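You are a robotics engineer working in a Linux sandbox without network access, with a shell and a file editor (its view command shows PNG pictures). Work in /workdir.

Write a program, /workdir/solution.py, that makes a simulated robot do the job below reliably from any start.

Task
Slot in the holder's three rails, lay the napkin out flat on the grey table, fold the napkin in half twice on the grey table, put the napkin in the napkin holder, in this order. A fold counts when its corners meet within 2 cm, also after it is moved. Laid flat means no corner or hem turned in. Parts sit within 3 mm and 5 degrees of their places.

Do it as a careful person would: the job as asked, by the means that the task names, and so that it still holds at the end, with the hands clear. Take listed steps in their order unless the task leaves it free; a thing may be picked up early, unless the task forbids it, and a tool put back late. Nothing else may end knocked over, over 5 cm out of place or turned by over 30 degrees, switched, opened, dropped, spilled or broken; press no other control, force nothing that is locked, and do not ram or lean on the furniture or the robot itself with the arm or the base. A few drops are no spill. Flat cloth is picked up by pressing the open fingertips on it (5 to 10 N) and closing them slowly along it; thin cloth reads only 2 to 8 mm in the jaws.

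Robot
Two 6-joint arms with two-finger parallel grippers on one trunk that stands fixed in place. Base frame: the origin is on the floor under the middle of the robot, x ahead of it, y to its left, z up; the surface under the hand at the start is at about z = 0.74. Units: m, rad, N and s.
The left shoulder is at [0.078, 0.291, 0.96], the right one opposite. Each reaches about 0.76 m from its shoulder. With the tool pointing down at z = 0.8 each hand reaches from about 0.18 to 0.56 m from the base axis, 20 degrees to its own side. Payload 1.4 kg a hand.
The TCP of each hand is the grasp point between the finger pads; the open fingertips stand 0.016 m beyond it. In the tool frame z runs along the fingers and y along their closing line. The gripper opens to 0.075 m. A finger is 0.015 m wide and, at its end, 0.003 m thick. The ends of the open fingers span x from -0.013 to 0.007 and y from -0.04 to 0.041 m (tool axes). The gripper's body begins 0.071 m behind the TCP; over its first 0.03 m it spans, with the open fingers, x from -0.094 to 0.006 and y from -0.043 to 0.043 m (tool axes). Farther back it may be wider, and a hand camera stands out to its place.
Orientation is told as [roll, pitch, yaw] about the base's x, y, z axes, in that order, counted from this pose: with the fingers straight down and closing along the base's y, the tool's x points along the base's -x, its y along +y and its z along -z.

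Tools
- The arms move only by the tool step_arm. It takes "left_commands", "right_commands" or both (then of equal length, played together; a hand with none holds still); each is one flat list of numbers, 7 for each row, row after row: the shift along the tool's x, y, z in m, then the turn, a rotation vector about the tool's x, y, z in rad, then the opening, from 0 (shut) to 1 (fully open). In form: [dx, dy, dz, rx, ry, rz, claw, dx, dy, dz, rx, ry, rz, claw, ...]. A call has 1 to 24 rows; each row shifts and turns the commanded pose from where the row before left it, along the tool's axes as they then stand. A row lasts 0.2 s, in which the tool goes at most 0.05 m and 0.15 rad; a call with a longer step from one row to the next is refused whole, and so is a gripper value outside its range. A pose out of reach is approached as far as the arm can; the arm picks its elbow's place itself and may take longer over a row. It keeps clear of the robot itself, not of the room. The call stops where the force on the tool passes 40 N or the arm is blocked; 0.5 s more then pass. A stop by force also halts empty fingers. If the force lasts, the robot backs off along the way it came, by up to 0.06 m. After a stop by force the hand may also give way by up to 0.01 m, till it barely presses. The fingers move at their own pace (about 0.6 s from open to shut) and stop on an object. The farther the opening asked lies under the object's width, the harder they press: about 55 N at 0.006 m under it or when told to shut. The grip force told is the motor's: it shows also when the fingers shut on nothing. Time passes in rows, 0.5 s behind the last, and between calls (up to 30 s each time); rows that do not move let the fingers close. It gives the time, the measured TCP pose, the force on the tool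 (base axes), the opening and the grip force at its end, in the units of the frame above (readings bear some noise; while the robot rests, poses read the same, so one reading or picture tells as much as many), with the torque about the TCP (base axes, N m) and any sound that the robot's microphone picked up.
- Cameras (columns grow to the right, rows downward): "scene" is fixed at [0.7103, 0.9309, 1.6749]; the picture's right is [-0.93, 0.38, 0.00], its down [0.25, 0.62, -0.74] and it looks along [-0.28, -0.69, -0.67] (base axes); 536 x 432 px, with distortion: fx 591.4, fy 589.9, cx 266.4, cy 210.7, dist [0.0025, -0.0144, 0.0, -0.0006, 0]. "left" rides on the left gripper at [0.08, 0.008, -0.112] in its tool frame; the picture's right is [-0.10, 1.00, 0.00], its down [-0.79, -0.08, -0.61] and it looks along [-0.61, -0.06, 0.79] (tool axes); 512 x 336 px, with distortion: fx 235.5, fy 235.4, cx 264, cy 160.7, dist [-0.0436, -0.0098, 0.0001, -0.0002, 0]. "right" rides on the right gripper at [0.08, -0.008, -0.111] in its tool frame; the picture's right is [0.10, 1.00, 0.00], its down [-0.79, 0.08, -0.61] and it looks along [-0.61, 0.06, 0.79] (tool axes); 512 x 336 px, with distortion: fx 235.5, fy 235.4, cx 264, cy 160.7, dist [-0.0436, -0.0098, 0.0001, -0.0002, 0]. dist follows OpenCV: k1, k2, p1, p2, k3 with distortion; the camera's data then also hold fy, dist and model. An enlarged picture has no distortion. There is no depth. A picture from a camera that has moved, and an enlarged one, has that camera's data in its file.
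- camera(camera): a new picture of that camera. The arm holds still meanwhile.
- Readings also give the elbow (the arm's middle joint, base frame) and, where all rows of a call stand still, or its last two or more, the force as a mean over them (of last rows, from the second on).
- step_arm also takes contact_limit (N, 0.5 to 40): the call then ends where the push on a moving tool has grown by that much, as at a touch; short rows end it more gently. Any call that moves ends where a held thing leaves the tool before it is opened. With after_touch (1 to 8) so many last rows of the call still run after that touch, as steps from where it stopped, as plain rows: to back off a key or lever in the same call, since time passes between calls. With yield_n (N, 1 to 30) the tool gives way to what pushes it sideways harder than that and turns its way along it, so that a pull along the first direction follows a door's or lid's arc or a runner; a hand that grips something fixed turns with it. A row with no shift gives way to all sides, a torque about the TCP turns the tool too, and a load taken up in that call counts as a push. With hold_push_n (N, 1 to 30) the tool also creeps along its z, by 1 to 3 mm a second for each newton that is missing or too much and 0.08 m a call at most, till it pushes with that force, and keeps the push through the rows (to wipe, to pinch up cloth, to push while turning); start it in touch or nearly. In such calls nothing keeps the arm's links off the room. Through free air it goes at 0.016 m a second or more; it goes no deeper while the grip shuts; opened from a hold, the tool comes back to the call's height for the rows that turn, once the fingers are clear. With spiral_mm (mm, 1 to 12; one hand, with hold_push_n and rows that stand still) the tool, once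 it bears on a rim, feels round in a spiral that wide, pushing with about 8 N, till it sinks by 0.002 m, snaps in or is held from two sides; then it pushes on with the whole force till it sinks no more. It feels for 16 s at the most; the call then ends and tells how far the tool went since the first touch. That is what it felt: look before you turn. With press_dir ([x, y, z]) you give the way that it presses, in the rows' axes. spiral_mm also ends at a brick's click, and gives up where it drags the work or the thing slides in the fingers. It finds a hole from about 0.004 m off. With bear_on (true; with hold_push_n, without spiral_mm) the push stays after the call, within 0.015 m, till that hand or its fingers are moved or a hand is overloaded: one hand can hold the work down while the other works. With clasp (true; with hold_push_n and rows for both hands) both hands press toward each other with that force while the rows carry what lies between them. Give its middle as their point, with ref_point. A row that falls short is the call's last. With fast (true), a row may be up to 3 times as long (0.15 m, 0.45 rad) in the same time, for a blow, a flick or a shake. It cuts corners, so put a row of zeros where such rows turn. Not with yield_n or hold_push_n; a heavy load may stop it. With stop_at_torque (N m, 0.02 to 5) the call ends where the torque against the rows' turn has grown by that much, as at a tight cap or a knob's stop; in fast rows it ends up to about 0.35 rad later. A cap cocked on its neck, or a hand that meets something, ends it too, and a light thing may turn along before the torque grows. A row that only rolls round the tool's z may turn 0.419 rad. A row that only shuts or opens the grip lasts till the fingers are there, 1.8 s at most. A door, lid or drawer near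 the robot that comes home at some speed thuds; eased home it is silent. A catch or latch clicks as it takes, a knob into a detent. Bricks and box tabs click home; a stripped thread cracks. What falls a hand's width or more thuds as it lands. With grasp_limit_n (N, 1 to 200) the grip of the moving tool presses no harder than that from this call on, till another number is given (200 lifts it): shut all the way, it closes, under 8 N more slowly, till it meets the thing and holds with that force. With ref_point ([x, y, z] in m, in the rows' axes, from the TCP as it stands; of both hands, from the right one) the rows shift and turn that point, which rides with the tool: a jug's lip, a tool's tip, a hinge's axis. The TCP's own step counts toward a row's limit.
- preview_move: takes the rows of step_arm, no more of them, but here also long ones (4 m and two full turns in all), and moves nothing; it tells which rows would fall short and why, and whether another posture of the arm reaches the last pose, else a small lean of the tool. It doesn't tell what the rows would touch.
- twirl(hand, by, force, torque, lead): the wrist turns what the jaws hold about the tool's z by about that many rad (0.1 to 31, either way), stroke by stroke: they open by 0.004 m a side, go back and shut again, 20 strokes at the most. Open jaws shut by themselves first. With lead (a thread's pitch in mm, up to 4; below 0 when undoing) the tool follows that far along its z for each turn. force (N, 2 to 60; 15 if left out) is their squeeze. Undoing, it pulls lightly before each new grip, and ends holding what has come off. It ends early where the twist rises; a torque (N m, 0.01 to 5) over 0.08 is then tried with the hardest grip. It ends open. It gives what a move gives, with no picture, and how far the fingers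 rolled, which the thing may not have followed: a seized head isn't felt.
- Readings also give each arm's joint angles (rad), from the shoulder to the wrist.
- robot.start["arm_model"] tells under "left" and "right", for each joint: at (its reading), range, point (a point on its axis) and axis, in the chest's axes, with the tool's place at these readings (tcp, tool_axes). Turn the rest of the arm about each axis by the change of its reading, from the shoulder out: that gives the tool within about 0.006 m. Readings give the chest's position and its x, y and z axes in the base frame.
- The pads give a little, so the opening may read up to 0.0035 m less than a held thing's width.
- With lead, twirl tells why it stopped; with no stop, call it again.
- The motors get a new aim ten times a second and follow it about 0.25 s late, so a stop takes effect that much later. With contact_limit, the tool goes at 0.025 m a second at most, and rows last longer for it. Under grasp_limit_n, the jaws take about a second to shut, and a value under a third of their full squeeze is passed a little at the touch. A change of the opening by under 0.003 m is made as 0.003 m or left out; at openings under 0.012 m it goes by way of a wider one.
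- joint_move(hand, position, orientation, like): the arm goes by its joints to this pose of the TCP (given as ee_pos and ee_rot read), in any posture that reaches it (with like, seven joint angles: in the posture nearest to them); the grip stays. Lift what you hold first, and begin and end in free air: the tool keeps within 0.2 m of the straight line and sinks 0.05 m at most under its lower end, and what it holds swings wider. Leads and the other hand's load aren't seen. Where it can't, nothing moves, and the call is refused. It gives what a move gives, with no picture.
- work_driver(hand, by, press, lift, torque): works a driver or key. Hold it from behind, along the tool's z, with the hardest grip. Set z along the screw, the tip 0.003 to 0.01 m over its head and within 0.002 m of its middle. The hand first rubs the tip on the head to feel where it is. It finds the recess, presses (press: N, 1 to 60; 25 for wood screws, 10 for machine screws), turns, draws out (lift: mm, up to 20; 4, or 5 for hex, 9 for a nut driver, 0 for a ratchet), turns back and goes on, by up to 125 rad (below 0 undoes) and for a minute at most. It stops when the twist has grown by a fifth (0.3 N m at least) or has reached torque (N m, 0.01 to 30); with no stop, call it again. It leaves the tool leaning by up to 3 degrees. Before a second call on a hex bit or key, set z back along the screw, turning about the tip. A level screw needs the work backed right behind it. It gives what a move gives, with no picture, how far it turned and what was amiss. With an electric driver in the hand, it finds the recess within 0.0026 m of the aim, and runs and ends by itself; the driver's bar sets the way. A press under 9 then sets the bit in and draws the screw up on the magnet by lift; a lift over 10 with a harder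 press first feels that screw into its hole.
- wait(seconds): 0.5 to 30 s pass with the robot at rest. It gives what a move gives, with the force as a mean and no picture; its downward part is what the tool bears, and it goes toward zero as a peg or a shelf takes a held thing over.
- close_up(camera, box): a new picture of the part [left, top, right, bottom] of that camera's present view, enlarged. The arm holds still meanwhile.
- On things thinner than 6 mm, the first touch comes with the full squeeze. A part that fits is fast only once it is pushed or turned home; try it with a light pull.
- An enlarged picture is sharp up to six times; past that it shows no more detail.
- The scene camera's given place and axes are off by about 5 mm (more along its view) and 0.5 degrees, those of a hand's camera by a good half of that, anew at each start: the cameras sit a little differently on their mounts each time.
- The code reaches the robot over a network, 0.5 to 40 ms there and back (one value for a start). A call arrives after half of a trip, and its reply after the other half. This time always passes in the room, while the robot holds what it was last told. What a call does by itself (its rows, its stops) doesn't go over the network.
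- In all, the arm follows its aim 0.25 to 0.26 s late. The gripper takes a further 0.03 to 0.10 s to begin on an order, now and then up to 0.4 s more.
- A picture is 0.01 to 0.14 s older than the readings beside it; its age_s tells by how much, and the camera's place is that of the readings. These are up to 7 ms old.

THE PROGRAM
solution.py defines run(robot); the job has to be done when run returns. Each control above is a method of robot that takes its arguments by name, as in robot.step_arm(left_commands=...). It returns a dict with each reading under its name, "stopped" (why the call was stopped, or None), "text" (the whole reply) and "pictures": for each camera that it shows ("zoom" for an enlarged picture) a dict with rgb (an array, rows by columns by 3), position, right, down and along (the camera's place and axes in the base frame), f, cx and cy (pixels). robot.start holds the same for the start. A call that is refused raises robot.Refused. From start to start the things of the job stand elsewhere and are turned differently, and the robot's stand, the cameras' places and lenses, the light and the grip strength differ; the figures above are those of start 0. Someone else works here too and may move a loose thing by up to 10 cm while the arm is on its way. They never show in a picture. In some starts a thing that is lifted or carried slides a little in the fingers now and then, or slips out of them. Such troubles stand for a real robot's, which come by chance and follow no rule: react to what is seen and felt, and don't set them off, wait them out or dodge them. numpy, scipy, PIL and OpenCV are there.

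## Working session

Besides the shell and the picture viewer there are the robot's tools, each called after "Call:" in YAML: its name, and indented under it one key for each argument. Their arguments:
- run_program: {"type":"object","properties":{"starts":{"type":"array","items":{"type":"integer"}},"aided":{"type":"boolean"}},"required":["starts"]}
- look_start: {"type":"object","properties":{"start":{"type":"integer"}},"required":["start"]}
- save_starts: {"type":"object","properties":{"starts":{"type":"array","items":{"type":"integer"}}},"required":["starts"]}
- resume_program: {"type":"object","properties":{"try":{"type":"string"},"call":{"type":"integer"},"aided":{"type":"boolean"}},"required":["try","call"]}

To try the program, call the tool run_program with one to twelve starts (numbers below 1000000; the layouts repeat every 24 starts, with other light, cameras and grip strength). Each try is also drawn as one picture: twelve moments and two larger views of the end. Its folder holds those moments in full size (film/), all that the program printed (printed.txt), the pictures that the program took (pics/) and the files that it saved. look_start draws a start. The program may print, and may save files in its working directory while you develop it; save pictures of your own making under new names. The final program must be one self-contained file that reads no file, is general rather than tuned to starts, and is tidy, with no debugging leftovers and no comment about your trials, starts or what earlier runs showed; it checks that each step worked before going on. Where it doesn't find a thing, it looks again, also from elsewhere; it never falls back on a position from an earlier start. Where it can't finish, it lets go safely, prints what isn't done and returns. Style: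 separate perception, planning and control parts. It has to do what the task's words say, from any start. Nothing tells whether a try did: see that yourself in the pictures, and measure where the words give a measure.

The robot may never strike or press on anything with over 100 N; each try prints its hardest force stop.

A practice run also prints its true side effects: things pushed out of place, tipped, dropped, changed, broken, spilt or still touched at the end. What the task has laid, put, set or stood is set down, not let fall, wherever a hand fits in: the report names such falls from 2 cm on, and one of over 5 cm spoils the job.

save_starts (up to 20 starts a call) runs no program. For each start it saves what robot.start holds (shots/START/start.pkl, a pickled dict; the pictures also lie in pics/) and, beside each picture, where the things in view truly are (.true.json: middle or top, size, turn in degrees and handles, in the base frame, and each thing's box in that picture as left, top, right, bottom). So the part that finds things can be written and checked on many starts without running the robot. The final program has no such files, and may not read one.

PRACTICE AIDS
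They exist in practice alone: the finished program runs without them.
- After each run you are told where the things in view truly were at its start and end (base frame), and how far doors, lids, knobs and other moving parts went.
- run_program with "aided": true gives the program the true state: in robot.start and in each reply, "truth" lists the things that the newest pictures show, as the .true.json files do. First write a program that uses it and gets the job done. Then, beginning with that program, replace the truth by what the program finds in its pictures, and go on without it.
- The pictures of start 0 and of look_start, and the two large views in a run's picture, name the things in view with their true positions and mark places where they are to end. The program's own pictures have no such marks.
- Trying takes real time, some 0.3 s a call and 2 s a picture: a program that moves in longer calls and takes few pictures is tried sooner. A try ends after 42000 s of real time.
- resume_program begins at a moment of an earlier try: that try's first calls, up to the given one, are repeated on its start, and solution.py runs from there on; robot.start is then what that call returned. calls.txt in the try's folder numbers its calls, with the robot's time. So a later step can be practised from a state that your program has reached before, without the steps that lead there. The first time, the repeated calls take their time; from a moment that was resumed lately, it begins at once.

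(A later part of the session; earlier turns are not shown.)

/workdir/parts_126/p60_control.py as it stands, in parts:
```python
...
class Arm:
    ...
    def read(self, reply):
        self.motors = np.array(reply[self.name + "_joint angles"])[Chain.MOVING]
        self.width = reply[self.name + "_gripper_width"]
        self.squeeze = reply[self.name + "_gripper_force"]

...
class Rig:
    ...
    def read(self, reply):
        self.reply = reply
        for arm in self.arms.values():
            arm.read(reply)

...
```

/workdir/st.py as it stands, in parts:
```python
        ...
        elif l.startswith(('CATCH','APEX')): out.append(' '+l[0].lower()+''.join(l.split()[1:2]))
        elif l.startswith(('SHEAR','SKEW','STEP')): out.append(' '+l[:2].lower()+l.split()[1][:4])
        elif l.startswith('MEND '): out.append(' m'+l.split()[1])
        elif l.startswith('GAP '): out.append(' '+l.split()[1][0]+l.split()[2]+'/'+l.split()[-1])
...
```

```bash
cd /workdir && cat parts/p78_fold.py parts/p45_folds.py
```

```text
class Folder:
    """Folds the napkin in half twice, and puts it in the holder. Each step gives the sheet that it leaves, or None."""

    RIDGE_OPENING, INSET, ALLOWANCE, MEND_FROM = 0.045, 0.018, 0.002, 0.02

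    def __init__(self, bench):
        self.bench, self.rig, self.hands = bench, bench.rig, ClothHands(bench)
        self.crease, self.holds, self.open_corners = None, {}, []
        self.tilts = {self.rig.left: 0.002, self.rig.right: -0.02}

    def find_corner(self, arm, sheet, corner, hover, z=TABLE_Z + 0.001):
        """The frame of one of the sheet's corners, as the camera sees it from close by. None if it is not there."""
        self.bench.travel({arm: hover}, JAW_TRAVEL)
        DEV['tag'] = 'corner'  #DEV
        points = sheet.outline_in(Sight(self.rig.look(arm.name), z))
        points = points[np.linalg.norm(points - sheet.at(*corner), axis=1) < 0.1]
        seen = sheet.fitted(points, 1e-4) if len(points) > 70 else None
        if seen: log('  corner', arm.name, corner, len(points), ((seen.at(*corner) - sheet.at(*corner)) @ sheet.frame.R * 1000).round(1), round(seen.frame.yaw - sheet.frame.yaw, 3))  #DEV
        if seen is None or np.linalg.norm((points - seen.at(*corner))[:, :2], axis=1).min() > 0.015:
            return None
        return Pose(seen.at(*corner), seen.frame.R)

    def bring_to(self, sheet, place):
        """Slides the quarter to a place. Where that rolls its last crease under, it draws it back a little.

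        The cloth may turn less than the hand, and its four sides look alike: it is taken to have turned by about two thirds."""
        expected, unrolled = sheet.frame, False
        for _ in range(8):
            sheet = self.bench.see_sheet(expected, QUARTERED)
            if sheet is None or sheet.half.max() > 1.25 * QUARTERED[0]:
                return None
            self.open_corners, turn = [sheet.at(1, -1)], wrap(place.yaw - sheet.frame.yaw)
            if sheet.half[0] < QUARTERED[0] - 0.009 and not unrolled:
                step, place, unrolled = sheet.frame @ Pose(0.06 * AHEAD), place @ Pose(0.02 * AHEAD), True
            elif norm(sheet.frame.p - place.p) > 0.035 or abs(turn) > 0.15:
                step = flat_pose(place.p, sheet.frame.yaw + np.clip(1.2 * turn, -1.3, 1.3))
            else:
                return Sheet(sheet.frame, QUARTERED)
            spots = [sheet.at(-0.25, 0.25), sheet.frame.p] + [sheet.at(u, v) for u in (-0.4, 0.4) for v in (-0.4, 0.4)]
            if not self.hands.slide(spots, step @ sheet.frame.inverse()):
                return None
            expected = Pose(step.p, sheet.frame.toward(step, 0.65).R)
        return None

    def find_middle(self, arm, sheet, pose):
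        """Where the middle line ends on this arm's side: it looks at both corners, with the hand standing as in pose.

        The sheet's x runs across the middle line; the arm is surer of the near corner. Gives None if it sees neither."""
        side = np.sign((sheet.frame.inverse() @ pose.p)[1])
        seen = self.bench.look_over(arm, sheet, tool_yaw(pose), TABLE_Z + 0.002)
        if seen is None:
            return None
        for run in (0.13, 0.1, 0.07, 0.04, 0.0):
            raised = carry_pose(pose @ FINGERTIP + (0.1 - 0.3 * run) * UP, tool_yaw(pose), np.clip(pose.R[:, 2] @ direction(tool_yaw(pose)), -0.3, 0.3))
            hovers = {end: arm.chain.solve(raised.shifted(end * run * sheet.frame.R[:, 0]))[0] for end in (-1, 1)}
            if all(arm.chain.off_stand(q) > 0.035 for q in hovers.values()):
                break
        corners = {end: self.find_corner(arm, seen, (end, side), arm.chain.forward(q)) for end, q in hovers.items()}
        found = {end: corner.p - end * HALF_SIDE * seen.frame.R[:, 0] for end, corner in corners.items() if corner is not None}
        return np.average(list(found.values()), axis=0, weights=[3 - end for end in found]) if found else None

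    def lay(self, crease):
        """Lifts the pinched line and draws it down to its place. The right hand lets go of it. Tells whether the left one keeps it."""
        rig, right = self.rig, self.rig.right
        paths = [crease.path(arm) for arm in self.bench.arms]
        for speed, *parts in zip((0.02, 0.015), *paths):
            rig.move(*[dict(zip(self.bench.arms, map(Way, poses))) for poses in zip(*parts)], speed=speed)
            if len(self.hands.holding()) < 2:
                return False
        rig.settle(self.bench.arms, 0.003)
        zoom(rig, 'z-laid', crease.end @ [0.08, 0, 0]); log('  widths', [a.width for a in self.bench.arms])  #DEV
        rig.move({right: Way(opening=0.018)}, *[{right: Way(crease.station(right, *where))} for where in
                                                ((-0.007, 0.012), (-0.025, 0.02, 0.2), (-0.02, 0.08, 0.1))], speed=0.012)
        return bool(self.hands.holding())

    def ridge_pose(self, arm, sheet):
        """The pinch at this arm's end of the middle line, or None. It allows for the hand's giving way as it presses."""
        bench, inset = self.bench, -self.INSET * arm.side * sheet.frame.R[:, 1]
        outside = pinch_pose(arm, sheet.at(0, arm.side) + inset, heading(inset), 0.0, bench.holder)[0]
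        bench.rest([] if self.hands.holding() else [self.rig.other(arm)])
        middle = None if outside is None else self.find_middle(arm, sheet, outside)
        if middle is None:
            return None
        return pinch_pose(arm, middle + inset + self.ALLOWANCE * sheet.frame.R[:, 0], sheet.frame.yaw - np.pi / 2, 0.0, bench.holder, 0.25 - 0.05 * arm.side)[0]

    def pinch_ridge(self, sheet):
        """Pinches up both ends of the middle line. Tells whether both hands hold it in a single pleat."""
        for _ in range(3):
            poses = {arm: self.ridge_pose(arm, sheet) for arm in self.bench.arms if arm not in self.hands.holding()}
            log('FOLD', {a.name: p and (p @ FINGERTIP).round(3).tolist() + [round(tool_yaw(p), 2), round(float(np.arccos(-p.R[2, 2])), 2), round(self.tilts[a], 3)] for a, p in poses.items()})  #DEV
            if None in poses.values():
                break
            self.bench.travel({arm: hovering(pose) for arm, pose in poses.items()}, self.RIDGE_OPENING)
            for arm in self.hands.pinch({arm: tilted(pose, self.tilts[arm]) for arm, pose in poses.items()}, self.RIDGE_OPENING, within=0.0025):
                self.tilts[arm] += np.clip(4 * self.hands.drifts.get(arm, 0.0), -0.015, 0.015)
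            for arm in [arm for arm in self.hands.holding() if arm.width > 0.004]:
                self.hands.unpinch([arm], self.RIDGE_OPENING)
            if len(self.hands.holding()) == 2:
                return True
        for arm in self.hands.holding():
            self.hands.unpinch([arm], self.RIDGE_OPENING)
        return False

    def halve(self, sheet):
        """Pinches up the middle line, lifts that, and lays both halves down behind it."""
        self.open_corners = []
        if not self.pinch_ridge(sheet):
            return None
        zoom(self.rig, 'z-pinched', sheet.frame.p)  #DEV
        place = half_place(self.bench.holder)
        self.crease = CreasePoses(*self.bench.arms, place)
        return Sheet(place, HALVED) if self.lay(self.crease) else None

    def hand_over(self, sheet, crease):
        """The left hand lays its end of the crease on a finger of the right one, which runs up to that end and takes it.

        Gives the frame of the sheet's near open corner as each arm has it, or None."""
        rig, (left, right) = self.rig, self.bench.arms
        own = Pose(sheet.at(-1, 1), sheet.frame.R)

        def under(x, back=0.0, z=0.008, opening=0.04):
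            return own @ HemPoses.holding([x, HemPoses.HOLD[1] - back, z], 0.0, opening).turned(3 * (x - 0.035) * UP, [x, HemPoses.HOLD[1], z])

        rig.go(left, crease.station(left, 0.002, 0.035, -0.4), speed=0.012, settle=0.004)
        self.bench.travel({right: under(0.085, 0.06, 0.05)}, 0.04)
        DEV['tag'] = 'before'; rig.look('right'); hem_shot(rig, {left: own}, 'before')  #DEV
        rig.go(right, under(0.08, 0.04), speed=0.02, settle=0.003)
        rig.go(right, under(0.08), speed=0.012, free=False)
        rig.move({left: Way(crease.station(left, 0.0, 0.028, -0.3))}, {left: Way(opening=0.018)},
                 *[{left: Way(crease.station(left, *where, -0.4).shifted(-out * own.R[:, 0]))} for out, *where in
                   ((0.0, -0.004, 0.028), (0.0, -0.018, 0.034), (0.03, -0.015, 0.08), (0.03, 0.06, 0.09))], speed=0.012, free=False)
        rig.go(right, under(HemPoses.HOLD[0]), speed=0.012, free=False, settle=0.004)
        DEV['tag'] = 'trace'  #DEV
        end = outer_corner(rig.look("right"), own @ Pose(-HALF_SIDE * LEFT), -1, 0.018, 0.06)
        end = -0.012 if end is None else np.clip(end[0], -0.03, 0.01)
        log('  depth right', end)  #DEV
        x = HemPoses.HOLD[0] + min(end, 0.0)
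        rig.move({right: Way(under(x))}, {right: Way(under(x, opening=0.0), 0.0)}, {right: Way()}, speed=0.009, free=False)
        self.holds[right] = np.array([x - end, 0.03, 0.0])
        corner = self.find_corner(left, sheet, (-1, 1), own @ carry_pose([0.02, -0.03, 0.08], -0.9), TABLE_Z + 0.002)
        if corner is None or not self.hands.holding():
            return None
        return {left: self.feel_table(Pose(at_height(corner.p, TABLE_Z), own.R)), right: own @ Pose(end * AHEAD)}

    def feel_table(self, frame):
        """This frame of the open corner, at the height at which the left hand's lower finger meets the table before it."""
        arm = self.rig.left
        high, low, down = (frame @ HemPoses.tracing([-0.03, -0.05, z], 0.25) for z in (0.06, 0.015, 0.0))
        self.rig.move({arm: Way(high, JAW_TRAVEL)}, {arm: Way(low)}, speed=0.02, settle=0.003)
        self.hands.touch_down({arm: down})
        height = (arm.pose @ down.inverse() @ frame @ [-0.03, -0.05, 0.0])[2] - TABLE_Z
        log('  FELT', round(height * 1000, 1))  #DEV
        self.rig.go(arm, low, speed=0.02)
        return frame.shifted(np.clip(height, -0.01, 0.012) * UP)

    def take_hem(self, frames):
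        """Lifts the end of the crease, and takes the hem's corner with the left hand. Tells whether both hands hold both layers."""
        rig, (left, right), grip = self.rig, self.bench.arms, HemPoses.GRIP

        def tracing(tip, roll=0.0, opening=JAW_TRAVEL):
            return {left: Way(frames[left] @ HemPoses.tracing(tip, roll, opening), opening)}

        def lifting(height, raised):
            return {right: Way(frames[right] @ HemPoses.holding([self.holds[right][0], HemPoses.HOLD[1] + 0.004, height], raised))}

        rig.move(tracing([-0.025, -0.05, 0.06], 0.3) | lifting(0.05, 1.0), tracing([-0.022, -0.118, 0.03], 0.4),
                 tracing([-0.02, -0.122, 0.014], 0.4), speed=0.02, settle=0.003)
        hem_shot(rig, frames, 'ready'); rig.look('left')  #DEV
        rig.move(tracing([0.03, -0.122, 0.012], 0.35), tracing([0.032, -0.085, 0.013], 0.2), tracing(grip) | lifting(0.03, 0.6), speed=0.012, free=False)
        hem_shot(rig, frames, 'at')  #DEV
        seen = outer_corner(rig.look("left"), frames[left], 1, 0.022, 0.03)
        log('  held', None if seen is None else (seen[:2] * 1000).round())  #DEV
        self.holds[left] = at_height(grip if seen is None else grip - 0.4 * (seen + seen[1] * AHEAD), 0.0)
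        rig.move(tracing(grip + 0.003 * UP, 0.0, 0.0), {left: Way()}, speed=0.009, free=False)
        hem_shot(rig, frames, 'aside')  #DEV
        return len(self.hands.holding()) == 2 and left.width > right.width - 0.00015

    def follow(self, turn, stations, speed):
        """Takes the held hem through these stations. Tells whether both hands keep it."""
        self.rig.move(*[{arm: Way(turn.pose(arm, *station)) for arm in self.bench.arms} for station in stations], speed=speed, free=False)
        hem_shot(self.rig, turn.corners, f'at{stations[-1][1]}')  #DEV
        return len(self.hands.holding()) == 2

    def hang(self, turn):
        """Lifts the sheet by the held hem, and levels that till the sheet hangs straight. Tells whether both hands keep it."""
        right, stations = self.rig.right, HemTurn.RISE
        for _ in range(4):
            if not self.follow(turn, stations, 0.02):
                return False
            self.rig.settle(self.bench.arms, 0.003)
            low = outer_corner(self.rig.look("right"), turn.corners[right] @ Pose(-0.09 * AHEAD), -1, 0.03, 0.1)
            log('  hang', low, turn.slope)  #DEV
            if low is None or abs(low[1]) < 0.012:
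                break
            turn.slope, stations = turn.slope - 0.55 * low[1], stations[-1:]
        return True

    def turn_hem(self, turn):
        """Hangs the sheet up, lays its free half down, and brings the held half back over that. Tells whether both hands keep it.

        Each hand aims at the corner that it sees under its own."""
        if not self.hang(turn):
            return False
        for speed, stations, reach in HemTurn.DOWN:
            if not self.follow(turn, stations, speed):
                return False
            turn.aim({arm: outer_corner(self.rig.look(arm.name), turn.corners[arm], arm.side, 0.002, reach, slants)
                      for arm, slants in zip(self.bench.arms, ((0.35, 2.8), (0.8,)))})
        return True

    def release(self, turn, arm):
        """Opens a hand on the landed hem, and draws it out sideways."""
        self.rig.go(arm, turn.leaving(arm, 0.0, JAW_TRAVEL), JAW_TRAVEL, speed=0.009, free=False)
        self.rig.go(arm, turn.leaving(arm, 0.06, 0.04), 0.04, speed=0.012, free=False)
        self.hands.withdraw([arm])

    def see_corners(self, frame):
        """Where in this frame, at the quarter's open corner, the layers' corners lie, the top one first. None if they don't show."""
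        arm = self.rig.left
        self.bench.travel({arm: view_pose(arm, frame @ [0.033, -0.033, 0.0], -1.0, 0.3, 0.3) or arm.goal}, JAW_TRAVEL)
        DEV['tag'] = 'w-mend'  #DEV
        view = self.rig.look(arm.name)
        outer = outer_corner(view, frame, 1, 0.003, 0.06)
        if outer is None:
            return None
        corner = flat_pose(outer, 0.75 * np.pi)
        DEV['tag'] = 's-mend'  #DEV
        corners = layer_corners(self.rig.zoom(frame @ corner @ [-0.014, 0.0, 0.0], 0.05, arm.name, view), frame @ corner)
        return None if corners is None else corner @ corners

    def land(self, turn):
        """Lays the held hem on the lower one. The left hand lets go of it, and gives the layers' corners as it then sees them."""
        left = self.rig.left
        self.follow(turn, [HemTurn.LANDED], 0.012)
        self.rig.settle(self.bench.arms, 0.003)
        hem_shot(self.rig, turn.corners, 'land')  #DEV
        self.release(turn, left)
        hem_shot(self.rig, turn.corners, 'left')  #DEV
        self.open_corners = [turn.corners[left].p]
        corners = self.see_corners(turn.corners[left])
        if corners is not None: log('MEND', round(widest_gap(corners) * 1000), (top_shift(corners)[:2] * 1000).round(), (corners[:, :2] * 1000).round().tolist())  #DEV
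        return corners

    def quarter(self, sheet):
        """Brings the near end of the halved napkin onto the far one. The quarter's x points from its last crease to its hems.

        The right hand keeps hold while the left one looks at the corners. Where the top one is off, that takes it again and shifts it."""
        frames = self.hand_over(sheet, self.crease)
        self.open_corners = [sheet.at(-1, 1), sheet.at(1, 1)]
        if frames is None or not any(self.take_hem(frames) for _ in range(2)):
            return None
        turn = HemTurn(frames, self.holds)
        if not self.turn_hem(turn):
            return None
        corners, before = self.land(turn), 0.05
        while corners is not None and self.MEND_FROM < widest_gap(corners) < before - 0.004 and norm(top_shift(corners)) > 0.007:
            if not self.take_hem(turn.frames):
                return None
            turn.shift(top_shift(corners))
            corners, before = self.land(turn), widest_gap(corners)
        self.release(turn, self.rig.right)
        self.bench.rest([self.rig.right])
        return Sheet(turn.place, QUARTERED) if corners is None or widest_gap(corners) < 1.2 * CORNERS_NEAR else None

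    def scoop(self, crease):
        """Takes a crease, whose x points into the cloth, by its faces with the left hand. Tells whether that holds it.

        One finger rests on the table like a dustpan, and the right hand slides the napkin up it. That rolls the crease over,
        so the finger runs along under it before the jaws shut."""
        rig, (left, right), inward, press = self.rig, self.bench.arms, crease.R[:, 0], -6.0 * UP

        def pan(y, z, opening=0.04, x=-0.011):
            return crease @ scoop_pose([x, y, z], 0.0, np.pi, opening)

        end = pinch_pose(right, crease @ [0.04, 0.02, 0.0], crease.yaw + np.pi, 1.1, self.bench.holder, 0.4)[0]
        if end is None:
            return False
        begin = end.shifted(0.04 * inward)
        self.bench.travel({left: pan(0.04, 0.07, x=-0.025), right: hovering(begin)}, 0.04)
        rig.move({left: Way(pan(0.04, 0.012)), right: Way(begin.shifted(0.015 * UP), 0.06)}, speed=0.025, settle=0.003)
        self.hands.rock(self.hands.touch_down({right: begin}))
        rig.go(left, pan(0.04, -0.004), push=-4.0 * UP, speed=0.006, free=False)
        rig.go(right, right.goal.shifted(-0.05 * inward), push=press, speed=0.008, free=False)
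        rig.move({left: Way(pan(0.04, 0.01)), right: Way(right.pose, push=press)}, {left: Way(pan(-0.025, 0.01))}, speed=0.009, free=False)
        DEV['tag'] = 'under'; rig.look("left"); hem_shot(rig, {left: crease}, 'under')  #DEV
        rig.move({left: Way(pan(0.0, 0.01))}, {left: Way(pan(0.0, 0.012, 0.0), 0.0)}, {left: Way()}, speed=0.009, free=False)
        log('  scooped', left.width)  #DEV
        self.hands.withdraw([right] if self.hands.holding() else [left, right])
        return bool(self.hands.holding())

    def tow_in(self, arm):
        """Draws the held crease over the right rail, and lays it down before the left one."""
        inside = self.bench.holder @ flat_pose([0.0, 0.0, BASE_TOP], -np.pi / 2)

        def station(x, z, lean, opening=0.0):
            return {arm: Way(inside @ scoop_pose([x, -0.009, z], 0.0, np.pi, opening, lean), opening)}

        self.rig.move(station(0.2, 0.066, 0.85), speed=0.015); zoom(self.rig, 'z-tow', inside @ [.25, 0, 0])  #DEV
        self.rig.move(station(0.2, 0.066, 0.85), station(0.11, 0.066, 0.7), station(0.05, 0.06, 0.6), station(-0.04, 0.028, 0.6),
                      station(-0.052, 0.014, 0.55), speed=0.015, settle=0.003)
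        zoom(self.rig, 'z-laid', inside.p)  #DEV
        self.rig.move(station(-0.068, 0.014, 0.3, 0.03), station(-0.085, 0.028, 0.1, 0.04), station(-0.085, 0.08, 0.1, 0.04), speed=0.012, free=False)

    def check_inside(self, arm):
        """The quarter, if it lies neatly between the rails; else None."""
        self.bench.look_at_holder(arm)
        inside = self.bench.holder @ flat_pose([0.0, 0.0, BASE_TOP], -np.pi / 2)
        zoom(self.rig, 'z-inside', inside.p, .15)  #DEV
        sheet = self.bench.check_quarter(arm, inside, (0.3, 0.0), CORNERS_MEET)
        if sheet is None or np.abs(inside.inverse() @ sheet.frame.p)[:2].max() > 0.035 or self.bench.hides_corner(arm, sheet):
            log('STEP', DEBUG.pop('step', None))  #DEV
            return None
        log('STEP', DEBUG.pop('step', None))  #DEV
        return sheet

    def put_in_holder(self, sheet):
        """Turns the quarter's last crease to the holder and, if its corners lie near each other, scoops it up and draws it in."""
        bench, (left, right) = self.bench, self.bench.arms
        for _ in range(4):
            bench.look_at_holder(left)
            beside = flat_pose(bench.holder @ [-0.015, -0.35, 0.0], bench.holder.yaw - 1.5)
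            sheet = self.bring_to(sheet, beside)
            sheet = sheet and bench.check_quarter(right, sheet.frame, (0.8, 0.3), CORNERS_NEAR)
            if sheet is None:
                return None
            if 'noput' in DEV: return sheet  #DEV
            bench.rest([right])
            seen = bench.look_over(left, Sheet(sheet.frame, QUARTERED), -0.7, TABLE_Z + 0.008)
            if seen is not None and self.scoop(flat_pose(seen.at(-1, 0), seen.frame.yaw)):
                self.tow_in(left)
                return self.check_inside(left)
        return None


# =============================================================================
# Planning: the folds
# =============================================================================

HALF_SIDE = NAPKIN_SIDE / 2
AHEAD, LEFT = direction(0.0), direction(np.pi / 2)


def half_place(holder):
    """Where the halved napkin is to lie for both hands to reach its near end: x runs along it, y from its crease to its hems."""
    corner = [0.39, min(holder.p[1] - np.interp(holder.p[0], (0.45, 0.49), (0.205, 0.17)), 0.02), TABLE_Z]
    return flat_pose(corner, -0.55) @ Pose([HALF_SIDE, -HALF_SIDE / 2, 0.0])


class CreasePoses:
    """The poses of hands that hold the first crease, on its way from the pinched line to its place.

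    The frames' x point at the hems. BITE is how far the cloth reaches up between the fingers."""

    BITE = 0.02

    def __init__(self, left, right, place):
        self.end = place @ flat_pose([0.0, -HALF_SIDE / 2, 0.0], np.pi / 2)
        self.line = flat_pose(at_height((left.tip + right.tip) / 2, TABLE_Z + 0.012), heading(left.tip - right.tip) - np.pi / 2)
        self.holds = {arm: self.line.inverse() @ tip_pose(at_height(arm.tip, (arm.goal @ FINGERTIP)[2]), arm.pose.R) for arm in (left, right)}

    def station(self, arm, back, height, tilt=0.5):
        """The hand so far before the end and so high, its fingers pointing at the hems by as near to tilt as they can."""
        poses = [self.end @ Pose([self.BITE + back, 0.0, height], rot([0.0, -each, 0.0])) @ self.holds[arm]
                 for each in sorted(np.arange(-4, 12) * 0.1, key=lambda other: abs(other - tilt))]
        return next((pose for pose in poses if can_hold(arm, pose)), poses[0])

    def path(self, arm):
        """Up till both halves hang free, and then back and down so that they trail."""
        free = HALF_SIDE - 0.028
        top = self.station(arm, free + 0.12, free + 0.042)
        return ([arching(self.line @ self.holds[arm], top, part, up) for part, up in ((0.0, 0.35), (0.15, 0.7), (0.4, 1.0), (0.7, 1.0), (1.0, 1.0))],
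                [self.station(arm, *where) for where in ((free - 0.03, free - 0.015), (0.012, 0.025), (-0.003, 0.012))])


def scoop_pose(lower_tip, way, roll, opening, lean=1.04):
    """A hand that points this way with one finger over the other, as flat as the table lets it.

    At no roll the camera is on its left, and roll takes it down."""
    axes = tool_axes(way - np.pi / 2 + roll, lean * direction(way))
    return tip_pose(np.asarray(lower_tip) + (opening / 2 + 0.002) * np.sign(axes[2, 1]) * axes[:, 1], axes)


class HemPoses:
    """The hands' poses for the second fold, in the frame of the halved napkin's near open corner.

    The right hand takes the crease near its end and lifts it. The left one puts a finger under the raised hem,
    runs along it to the corner and takes both layers by their faces."""

    HOLD, GRIP = np.array([0.044, 0.026 - HALF_SIDE, 0.0]), np.array([0.03, -0.042, 0.012])

    @staticmethod
    def holding(tip, raised=0.0, opening=0.0):
        """The right hand at the crease; raised, from 0 to 1, tips the end of the crease up."""
        return scoop_pose(tip, np.pi / 2 + 0.15, -0.3 * raised, opening, 1.04 + 0.16 * raised)

    @staticmethod
    def tracing(tip, roll=0.0, opening=JAW_TRAVEL):
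        """The left hand at the hem; roll keeps it clear of the other hand and of the stand."""
        return scoop_pose(tip, -0.5 - 0.15 * roll, roll, opening)


class HemTurn:
    """The way of the held hem in the second fold: up, away from the robot while the free half trails, and back over that half.

    corners has, for each hand, the frame of the lower corner that its own is to meet, and holds where its fingertip lies from its own.
    A station is x, height, pitch and the part of the way gone to those frames. DOWN lists legs: a speed, stations, and how far
    from their places the corners are then looked for. slope is how much higher the left hand holds the hanging sheet."""

    RISE = ((0.03, 0.1, 0.4, 0.0), (0.0, 0.22, 0.7, 0.4), (-0.11, 0.32, 0.7))
    DOWN = ((0.015, ((0.02, 0.275, 0.7), (0.12, 0.21, 0.6), (0.17, 0.16, 0.5), (0.13, 0.12, 0.4)), 0.08),
            (0.012, ((0.08, 0.065, 0.1),), 0.045))
    LANDED = (0.034, 0.012, 0.0)
    DEPTH = 0.036

    def __init__(self, frames, holds):
        self.holds, self.slope = holds, 0.015
        frame = next(frame for arm, frame in frames.items() if arm.side < 0)
        sides = {arm: Pose([0.0, (frame.inverse() @ arm.goal @ FINGERTIP)[1] - hold[1], frames[arm].p[2] - frame.p[2]]) for arm, hold in holds.items()}
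        self.begins = {arm: frame @ side for arm, side in sides.items()}
        self.planned = {arm: flat_pose(frame.p + [0.02, -0.015, 0.0], -0.3) @ side for arm, side in sides.items()}
        self.corners = dict(self.planned)

    @property
    def frames(self):
        """The frame of the landed hem's open corner, as each arm has it."""
        return {arm: corner @ Pose([self.LANDED[0] - self.DEPTH, HALF_SIDE * (arm.side < 0), 0.004]) for arm, corner in self.corners.items()}

    def shift(self, by):
        """Moves the frames so that the open corner goes by so much in its own: the upper half swings about the end of the fold."""
        frame = next(corner for arm, corner in self.corners.items() if arm.side > 0)
        motion = Pose().turned(-by[1] / HALF_SIDE * UP, frame @ (HALF_SIDE * AHEAD)).shifted(by[0] * frame.R[:, 0])
        self.corners = {arm: motion @ corner for arm, corner in self.corners.items()}

    @property
    def place(self):
        one, other = self.corners.values()
        middle = one.toward(other, 0.5)
        return middle @ flat_pose([HALF_SIDE / 2, 0.0, TABLE_Z - middle.p[2]], np.pi)

    def aim(self, seen):
        """Moves the frames to where the corners were seen. One that was not seen goes with the other."""
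        log('  lower', {a.name: None if s is None else (s[:2] * 1000).round() for a, s in seen.items()})  #DEV
        found = [shift for shift in seen.values() if shift is not None]
        mean = np.mean(found or [np.zeros(3)], axis=0)
        for arm, shift in seen.items():
            self.corners[arm] @= Pose(mean if shift is None else mean + np.clip(shift - mean, -0.015 * AHEAD, 0.015 * AHEAD))

    def pose(self, arm, x, height, pitch, part=1.0, opening=0.0):
        """A hand that holds the hem from its side; pitch points the cloth down."""
        own, other = self.corners[arm], next(corner for each, corner in self.corners.items() if each is not arm)
        depth, y, _ = self.holds[arm]
        height += arm.side * np.interp(height, (0.1, 0.2), (0.0, self.slope / 2))
        tip = [x + (own.inverse() @ other.p)[0] * abs(y) / HALF_SIDE, y, height] + (depth - self.DEPTH) * rot(2 * pitch * LEFT) @ AHEAD
        hand = (HemPoses.tracing if arm.side > 0 else HemPoses.holding)(tip, 0.0, opening)
        return self.begins[arm].toward(own, part) @ hand.turned(pitch * LEFT, tip)

    def leaving(self, arm, aside, opening):
        return self.pose(arm, self.LANDED[0] - aside / 8, 0.012, 0.0, 1.0, opening).shifted(aside * arm.side * self.corners[arm].R[:, 1])
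```

```bash
cd /workdir && ls parts_126 | head -3 && python - <<'E'
s=open('st.py').read()
if 'SHEAR' not in s:
    s=s.replace("        elif l.startswith('MEND ')","        elif l.startswith(('SHEAR','SKEW','STEP')): out.append(' '+l[:2].lower()+l.split()[1][:4])\n        elif l.startswith('MEND ')")
    open('st.py','w').write(s)
E
python build.py none.py && python st.py '123_*' | cut -c1-400 && cat parts/p70_job.py
```

```text
base0.py
dev.py
p00_head.py
3296 lines
241:  >.33 | U:- c0 a01 >.81 | COMB >.97 | >.94 | COMB >.97 | Tf*:21 >.69 | COMB >.0 | >.99 | >.97 | COMB >.98 | >.93 | COMB >.99 | Tf*:12 >.77 | COMB >.0 | FLAT@1571 pinchLR FOLD1 True m28 m29 FOLD2 False >.27 | U:- U:2 c3 TOW >.26 | U:- c1 TAKE TOW >.43 | U:a cnone TOW >.28 | U:0 c3 a3 TOW >.38 | U:b c3 a30 >.78 | COMB >.96 | FLAT@3278 pinchLR FOLD1 True m11 FOLD2 True >.25 | SLIDE >.25 | SLIDE 
243:  >.36 | U:- ca a01 >.59 | COMB >.86 | >.85 | COMB >.98 | FLAT@923 pinchLR FOLD1 True m5 FOLD2 True >.27 | SLIDE >.27 | SLIDE >.26 | >.26 | t5/22 t6/22 >.26 | h18/18 >.26 | h17/18 h17/18 DONE [1545]
245:  >.3 | U:- c0 a01 >.6 | COMB >.77 | Tf*:32 >.8 | COMB >.99 | >.95 | COMB >.98 | FLAT@1002 pinchLR FOLD1 True m16 FOLD2 True >.27 | SLIDE >.27 | SLIDE >.26 | SLIDE >.26 | >.26 | t8/30 t13/30 >.28 | h21/25 >.28 | h16/25 h23/25 DONE [1646]
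247:  >.34 | U:- c1 TAKE TOW >.44 | U:- c0 a01 !other >.32 | U:- U:a c2 a2 TOW >.29 | U:- U:0 c2 a23 !other >.35 | U:a cc a2b >.73 | COMB >.98 | >.98 | COMB >.97 | FLAT@1983 pinchLR FOLD1 True m5 FOLD2 True >.28 | SLIDE >.27 | SLIDE >.27 | >.27 | PUT False >.27 | U:- c2 a21 !other >.47 | U:- c2 a21 !other >.43 | U:a c2 a21 !other >.6 | COMB >.94 | >.96 | COMB >.96 | FLAT@3529 pinchLR FOLD1 True m3
249:  >.35 | U:- c1 a10 >.47 | U:a c1 a12 >.67 | COMB >.83 | >.82 | COMB >.98 | FLAT@1101 pinchLR FOLD1 True m13 FOLD2 True >.27 | SLIDE >.27 | SLIDE >.27 | >.27 | t13/13 t14/13 >.27 | h12/14 h22/14 DONE [1766]
250:  >.33 | U:d c1 a1 TOW >.26 | U:- cnone TOW >.23 | U:- U:b c- a2 TOW >.26 | U:b cc a2 TOW >.26 | U:0 U:- cnone TOW >.22 | U:- ca a13 >.28 | U:b U:0 c2 a23 !other >.75 | COMB >.96 | >.93 | COMB >.98 | >.87 | COMB >.94 | >.9 | COMB >.96 | FLAT@2922 pinchLR FOLD1 True [3139]
251:  >.27 | U:- U:3 c1 a10 >.83 | COMB >.97 | FLAT@676 pinchLR FOLD1 True m5 FOLD2 True >.26 | SLIDE >.26 | SLIDE >.26 | >.26 | e99/0 PUT False >.26 | U:- c0 a01 >.38 | U:- c0 a01 >.4 | U:b c0 a03 >.74 | COMB >.96 | >.94 | COMB >.97 | Tf*:23 TAKE >.95 | >.86 | COMB >.96 | >.94 | COMB >.99 | FLAT@2813 pinchLR FOLD1 True m5 FOLD2 True >.26 | SLIDE >.26 | SLIDE >.26 | >.26 | t5/31 t9/31 >.25 | h5/12
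253:  >.33 | U:- c0 a01 >.68 | COMB >.93 | >.94 | COMB >.99 | >.92 | COMB >.99 | FLAT@1019 pinchLR FOLD1 True m15 FOLD2 True >.32 | SLIDE >.33 | SLIDE >.33 | >.33 | PUT False >.33 | U:- cnone TOW >.29 | U:- U:1 c3 TOW >.45 | U:d c1 a12 >.36 | U:c cb a0b >.22 | U:- c3 a32 >.59 | Tf*:01 >.38 | U:- ca a01 >.23 | U:b c0 a03 >.53 | COMB >.76 | SLIDE >.77 | Tf*:b2 >.6 | COMB !other >.86 | >.84 | COMB >.
255:  >.3 | U:b c0 a0- >.39 | U:- c0 a01 >.7 | COMB >.98 | >.98 | >.89 | COMB >.95 | >.9 | COMB >.98 | FLAT@1353 pinchLR FOLD1 True m5 FOLD2 True >.27 | SLIDE >.27 | SLIDE >.27 | >.27 | e99/0 PUT False >.27 | U:- cd a32 >.76 | COMB >.93 | >.93 | >.79 | COMB >.94 | SLIDE-SQUARE >.93 | >.94 | >.84 | COMB >.95 | >.94 | >.84 | COMB >.98 | SLIDE >.96 | Tf*:30 >.8 | COMB >.99 | >.98 | FLAT@3166 pinchLR 
257:  >.35 | U:- c0 a01 >.64 | T:0b >.37 | U:- c0 a03 >.54 | U:- c0 a1d >.31 | U:- c0 a01 >.71 | COMB >.94 | >.93 | COMB >.97 | FLAT@2071 pinchLR FOLD1 True m45 m46 FOLD2 False >.27 | U:- c0 a01 >.69 | COMB >.95 | >.92 | COMB >.97 | >.9 | COMB >.98 | >.93 | COMB >.97 | FLAT@3314 pinchLR FOLD1 True m9 FOLD2 True >.26 | SLIDE >.26 | SLIDE >.26 | >.26 | t9/24 t8/24 >.26 | >.26 | t8/24 t8/24 >.24 | h6
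259:  >.33 | U:- ca a01 >.72 | COMB >.99 | >.98 | COMB >.99 | FLAT@811 pinchLR FOLD1 True m5 FOLD2 True >.26 | SLIDE >.26 | SLIDE >.26 | >.26 | e99/0 PUT False >.26 | U:- c0 a01 >.26 | U:d U:a cnone TOW >.26 | U:- c3 a31 >.26 | U:a c1 a1 TOW >.33 | U:c cb a13 >.28 | U:d U:2 ca a03 >.24 | U:- c0 a03 >.39 | U:- c0 a0d >.35 | U:- c- watchdog [4498]
263:  >.31 | U:a c1 a12 >.71 | COMB >.97 | FLAT@662 pinchLR FOLD1 True m5 FOLD2 True >.26 | SLIDE >.26 | SLIDE >.26 | >.26 | t7/13 t7/13 >.26 | h26/32 >.26 | h26/32 PUT False >.26 | TAKEOUT >.22 | U:- c0 a30 >.74 | COMB >.98 | FLAT@1820 pinchLR FOLD1 True m5 FOLD2 True >.26 | SLIDE >.27 | SLIDE >.27 | >.27 | t5/21 t7/21 >.27 | h5/34 h6/34 DONE [2349]


# =============================================================================
# The job: looking round
# =============================================================================

class Bench:
    """The robot at the table: gets about, looks, and keeps track of the holder."""

    TRAVEL_Z = TABLE_Z + 0.11

    def __init__(self, robot):
        self.rig = Rig(robot)
        self.arms = list(self.rig.arms.values())
        self.calibration = None
        self.slotted = []

    @property
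    def holder(self):
        return self.calibration.holder

    @property
    def keep_out(self):
        """The part of the table's plan beyond the holder, where other pink things stand."""
        return TABLE_CHART.points(TABLE_Z)[..., 1] > self.holder.p[1] + BASE_HALF

    def out_of_time(self):
        return self.rig.reply["time_s"] > PATIENCE

    def travel(self, goals, opening=None, settle=0.0):
        """Takes the arms to these poses, rising clear of the table first. An arm that gets stuck draws off and tries again."""
        for _ in range(3):
            rise = {arm: Way(arm.goal.shifted((self.TRAVEL_Z - arm.tip[2]) * UP)) for arm in goals
                    if arm.tip[2] < self.TRAVEL_Z - 0.03}
            joints = {arm: arm.chain.solve(rise[arm].pose, arm.goal_q)[0] if arm in rise else arm.goal_q for arm in self.arms}
            idle = [arm for arm in self.arms if arm.tip[2] > self.TRAVEL_Z - 0.03 and arm.opening > 0]
            swings = [{arm: Way(pose, opening if arm in goals else None, swing=True) for arm, pose in stage.items()}
                      for stage in plan_route(joints, goals, idle)]
            done = self.rig.move(*([rise] if rise else []), *swings, speed=0.04, free=False)
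            if done or all(arm.pose.gap(pose)[0] < 0.03 and arm.pose.gap(pose)[1] < 0.2 for arm, pose in goals.items()):
                break
            log('  STUCK')  #DEV
            for arm in goals:
                room = at_height([0.36, 0.25 * arm.side], max(arm.tip[2], self.TRAVEL_Z))
                self.rig.go(arm, arm.goal.shifted(0.06 * unit(room - arm.tip)), free=False)
        for arm in goals:
            self.rig.renew(arm)
        if settle:
            self.rig.settle(list(goals), settle)

    def rest(self, arms, place=rest_pose):
        away = {arm: pose for arm, pose in zip(arms, map(place, arms)) if norm(pose.p - arm.pose.p) > 0.03}
        if away:
            self.travel(away)

    def sight_holder(self, arm, view, anew=False):
        """Measures the holder in a hand's picture; anew, it may have been moved. Gives its pose in that picture, or None."""
        guess, score = spot_holder(view, self.holder)
        if score < 0.1:
            return None
        seen, agree, spread = fit_holder(view, guess, np.r_[[0.02] * 3, [0.08] * 3],
                                         rails=[guess @ place for place in self.slotted], pearls=PEARLS if anew else ())
        log(f'  holder {arm.name} score {score:.2f} agree {agree}', len(DEBUG.get('pearls', ())))  #DEV
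        if agree < (50 if anew else 90):
            return None
        if anew:
            self.calibration.forget_holder(seen)
        self.calibration.add_holder(arm, view, seen, spread)
        return seen

    def look_at_holder(self, arm, yaw=0.0):
        """Finds the holder again. Gives a picture of the whole of it, and its pose in that picture."""
        for turn in yaw + np.array([0.0, 0.0, 0.3, -0.3, 0.6]):
            pose = view_pose(arm, self.holder.p - 0.04 * direction(turn), turn, 0.36, 0.55)
            if pose is not None:
                self.travel({arm: pose}, JAW_TRAVEL)
                view, before = self.rig.look(arm.name), self.holder
                seen = self.sight_holder(arm, view, anew=True)
                if seen is not None and norm(self.holder.p - before.p) < 0.025:
                    return view, seen
        raise Halt("the holder was lost from sight")

    def find_holder(self):
        """Finds the holder, and learns from pictures of it where the hands truly are."""
        DEV['tag'] = 'cal'  #DEV
        self.rest(self.arms)
        holder, score = max((spot_holder(self.rig.look(camera)) for camera in ("scene",) + HANDS), key=lambda s: s[1])
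        if score < 0.15:
            raise Halt("the holder was not found")
        self.calibration = Calibration(self.arms, holder)
        for arm in (self.rig.right, self.rig.left):
            views = []
            for turn, height in ((0.0, 0.36), (1.3, 0.34), (0.7, 0.25), (-0.7, 0.25), (-1.4, 0.34)):
                pose = view_pose(arm, self.holder.p, heading(outward(arm, self.holder.p)) + turn * arm.side, height)
                if pose is not None:
                    self.travel({arm: pose})
                    views.append(self.rig.look(arm.name))
                    self.sight_holder(arm, views[-1])
            self.calibration.add_fingertips(arm, views)
            if arm is self.rig.right:
                self.rest([arm])
        log('CAL', (self.calibration.state * 1000).round(0))  #DEV
        self.place_scene_camera()

    def clear_view(self, points):
        """Takes the arms out of the scene camera's view of these points."""
        self.rest(self.arms, lambda arm: out_of_sight(arm, self.rig.scene.pose.p, points))

    def place_scene_camera(self):
        """Learns from the holder where the scene camera truly is."""
        self.clear_view(self.holder @ box_corners(np.zeros(3), (BASE_HALF, BASE_HALF, 0.0)))
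        view = self.rig.look("scene")
        guess, score = spot_holder(view, self.holder)
        seen, agree, _ = fit_holder(view, guess, np.r_[[0.02] * 3, [0.009] * 3], reaches=(4, 3, 2))
        log(f'SCENE score {score:.2f} agree {agree}', (seen.error_to(self.holder) * 1000).round())  #DEV
        if agree > 80 and norm(seen.p - self.holder.p) < 0.05:
            self.rig.scene_error = self.holder @ seen.inverse()

    def sight_of(self, view, z):
        """What a picture shows of cloth at this height, clear of the holder's posts and rails."""
        rail = np.vstack([box_corners(np.zeros(3), RAIL_HALF * [part, 1, 1]) for part in (0.2, 0.6, 1.0)])
        view.mark_hulls(self.holder, POSTS + [place @ rail for place in self.slotted], 0.0)
        return Sight(view, z)

    def sheet_in(self, view, place, half):
        """The napkin as a sheet of about these half sizes that is turned most like this place, or None."""
        layers = np.prod(SPREAD / half)
        sheet = measure_sheet(self.sight_of(view, place.p[2] + 0.002 * layers), half, place.yaw, self.keep_out)
        napkin_truth(f'check{layers:.0f}'); fold_truth(f'GAPS{layers:.0f}')  #DEV
        if sheet: f = sheet.faults; log('SHEET', (sheet.frame.p[:2] * 1000).round(), round(sheet.frame.yaw, 2), (sheet.half * 2000).round(), 'rim', np.sort(f[np.isfinite(f)] * 1000)[::-1][:5].round(), 'unseen', np.isnan(f).sum(), 'place', (place.p[:2] * 1000).round(), round(place.yaw, 2))  #DEV
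        return sheet

    def look_over(self, arm, sheet, yaw, z):
        """The sheet, which stands so high, as this arm's camera sees it from above. None if it is not there."""
        pose = view_pose(arm, sheet.frame.p - (sheet.half[1] - 0.08) * direction(yaw), yaw, 0.3, 0.25)
        if pose is None:
            return sheet
        self.travel({arm: pose}, JAW_TRAVEL)
        DEV['tag'] = 'over'  #DEV
        seen = sheet.measured(self.sight_of(self.rig.look(arm.name), z))
        if seen: log('  over', arm.name, ((sheet.frame.inverse() @ seen.frame).p * 1000).round(1), round(seen.frame.yaw - sheet.frame.yaw, 3), (seen.half * 2000).round(), (seen.faults[:4] * 1000).round())  #DEV
        return seen if seen is not None and norm(seen.frame.p - sheet.frame.p) < 0.04 else None

    def see_sheet(self, place, half):
        """The napkin about this place on the table as a sheet, or None. A hand looks at a corner that the scene camera can't see."""
        self.clear_view(Sheet(place, half + 0.02).rim)
        DEV['tag'] = 'z-check'  #DEV
        sheet = self.sheet_in(self.rig.zoom(place.p, half[0] + 0.085), place, half)
        if sheet is not None and sheet.has_size(half) and len(sheet.ragged(half)) == 0:
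            hidden = sheet.rim[np.isnan(sheet.faults) & Sheet.CORNERS] - sheet.frame.p
            for arm in [arm for arm in self.arms if (arm.side * hidden[:, 1] > 0).any()]:
                seen = self.look_over(arm, sheet, -0.7 * arm.side, TABLE_Z + 0.003)
                sheet.faults = np.where(np.isnan(sheet.faults), (seen or sheet).faults, sheet.faults)
        return sheet

    def view_corner(self, arm, sheet, part, yaw, height, slant):
        """A picture of a quarter from this side, aimed so far toward its open corner. None if the arm can't take it."""
        pose = view_pose(arm, sheet.at(part, -part), yaw, height, slant)
        if pose is None:
            return None
        self.travel({arm: pose}, JAW_TRAVEL)
        DEV['tag'] = 'w-' + ('holder' if sheet.frame.p[2] > TABLE_Z + .004 else 'table') + ('-top' if slant < 1 else '-low')  #DEV
        return self.rig.look(arm.name)

    def measure_quarter(self, arm, place, yaw):
        """The quarter about this place and how far apart its corners lie, as seen from above. None unless it shows to lie neatly."""
        view = self.view_corner(arm, Sheet(place, QUARTERED), 0.6, yaw, 0.3, 0.3)
        sheet = view and self.sheet_in(view, place, QUARTERED)
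        if sheet is None or not sheet.has_size(QUARTERED) or len(sheet.ragged(QUARTERED)):
            return None
        sheet = Sheet(Pose(at_height(sheet.frame.p, place.p[2]), sheet.frame.R), sheet.half)
        corner = flat_pose(sheet.at(1, -1), sheet.frame.yaw - np.pi / 4)
        DEV['tag'] = 's' + DEV['tag'][1:]  #DEV
        corners = layer_corners(self.rig.zoom(corner @ [-0.014, 0.0, 0.0], 0.05, arm.name, view), corner)
        c = corners_true(); log('GAP', DEV['tag'][2:], 99 if corners is None else round(1000 * widest_gap(corners)), 'true', 0 if c is None else round(1000 * widest_gap(c)))  #DEV
        return None if corners is None else (sheet, widest_gap(corners))

    def check_quarter(self, arm, place, yaws, within):
        """The quarter about this place, if it lies neatly and its corners meet within so much; else None.

        The hand looks toward these yaws in turn, till it has measured that."""
        for yaw in yaws:
            measured = self.measure_quarter(arm, place, yaw)
            if measured is not None:
                return measured[0] if measured[1] < within else None
        return None

    def hides_corner(self, arm, sheet):
        """Whether a quarter's upper layers hide a corner that lies too far back."""
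        view = self.view_corner(arm, sheet, 0.87, sheet.frame.yaw + np.pi / 2, 0.17, 1.2)
        corner = Pose(sheet.at(1, -1), sheet.frame.R)
        DEV['tag'] = 's' + DEV['tag'][1:]  #DEV
        return view is not None and ends_short(self.rig.zoom(corner @ [-0.02, 0.0, 0.0], 0.045, arm.name, view), corner)

    def find_napkin(self, near):
        """Surveys the table round this place, then the holder, and then the table's far end."""
        for place in (near, self.holder.p - [0.05, 0.08, 0.0], near - [0.0, 0.25, 0.0]):
            napkin = self.survey(place)
            if napkin is not None and napkin.found:
                return napkin
        raise Halt("the napkin was not found")

    def survey(self, near):
        """Looks at the napkin from both sides, and again where part of it was not seen."""
        rig, sights, napkin = self.rig, [], None
        goals = {arm: view_pose(arm, near + [0.0, 0.1 * arm.side, 0.0], -arm.side * np.pi / 2, 0.36, 0.5)
                 for arm in self.arms}
        for _ in range(5):
            goals = {arm: pose for arm, pose in goals.items() if pose is not None}
            if not goals:
                break
            self.travel(goals, JAW_TRAVEL)
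            sights += [Sight(rig.look(arm.name)) for arm in goals]
            napkin = Napkin(sights, self.keep_out)
            if not napkin.found or len(napkin.unseen) < 40:
                break
            gap = napkin.unseen[np.linalg.norm(napkin.unseen - napkin.unseen.mean(axis=0), axis=1).argmin()]
            arm = rig.left if gap[1] > 0.05 else rig.right
            self.rest([rig.other(arm)])
            goals = {arm: view_pose(arm, gap, heading(outward(arm, gap)), 0.35)}
        return napkin
```

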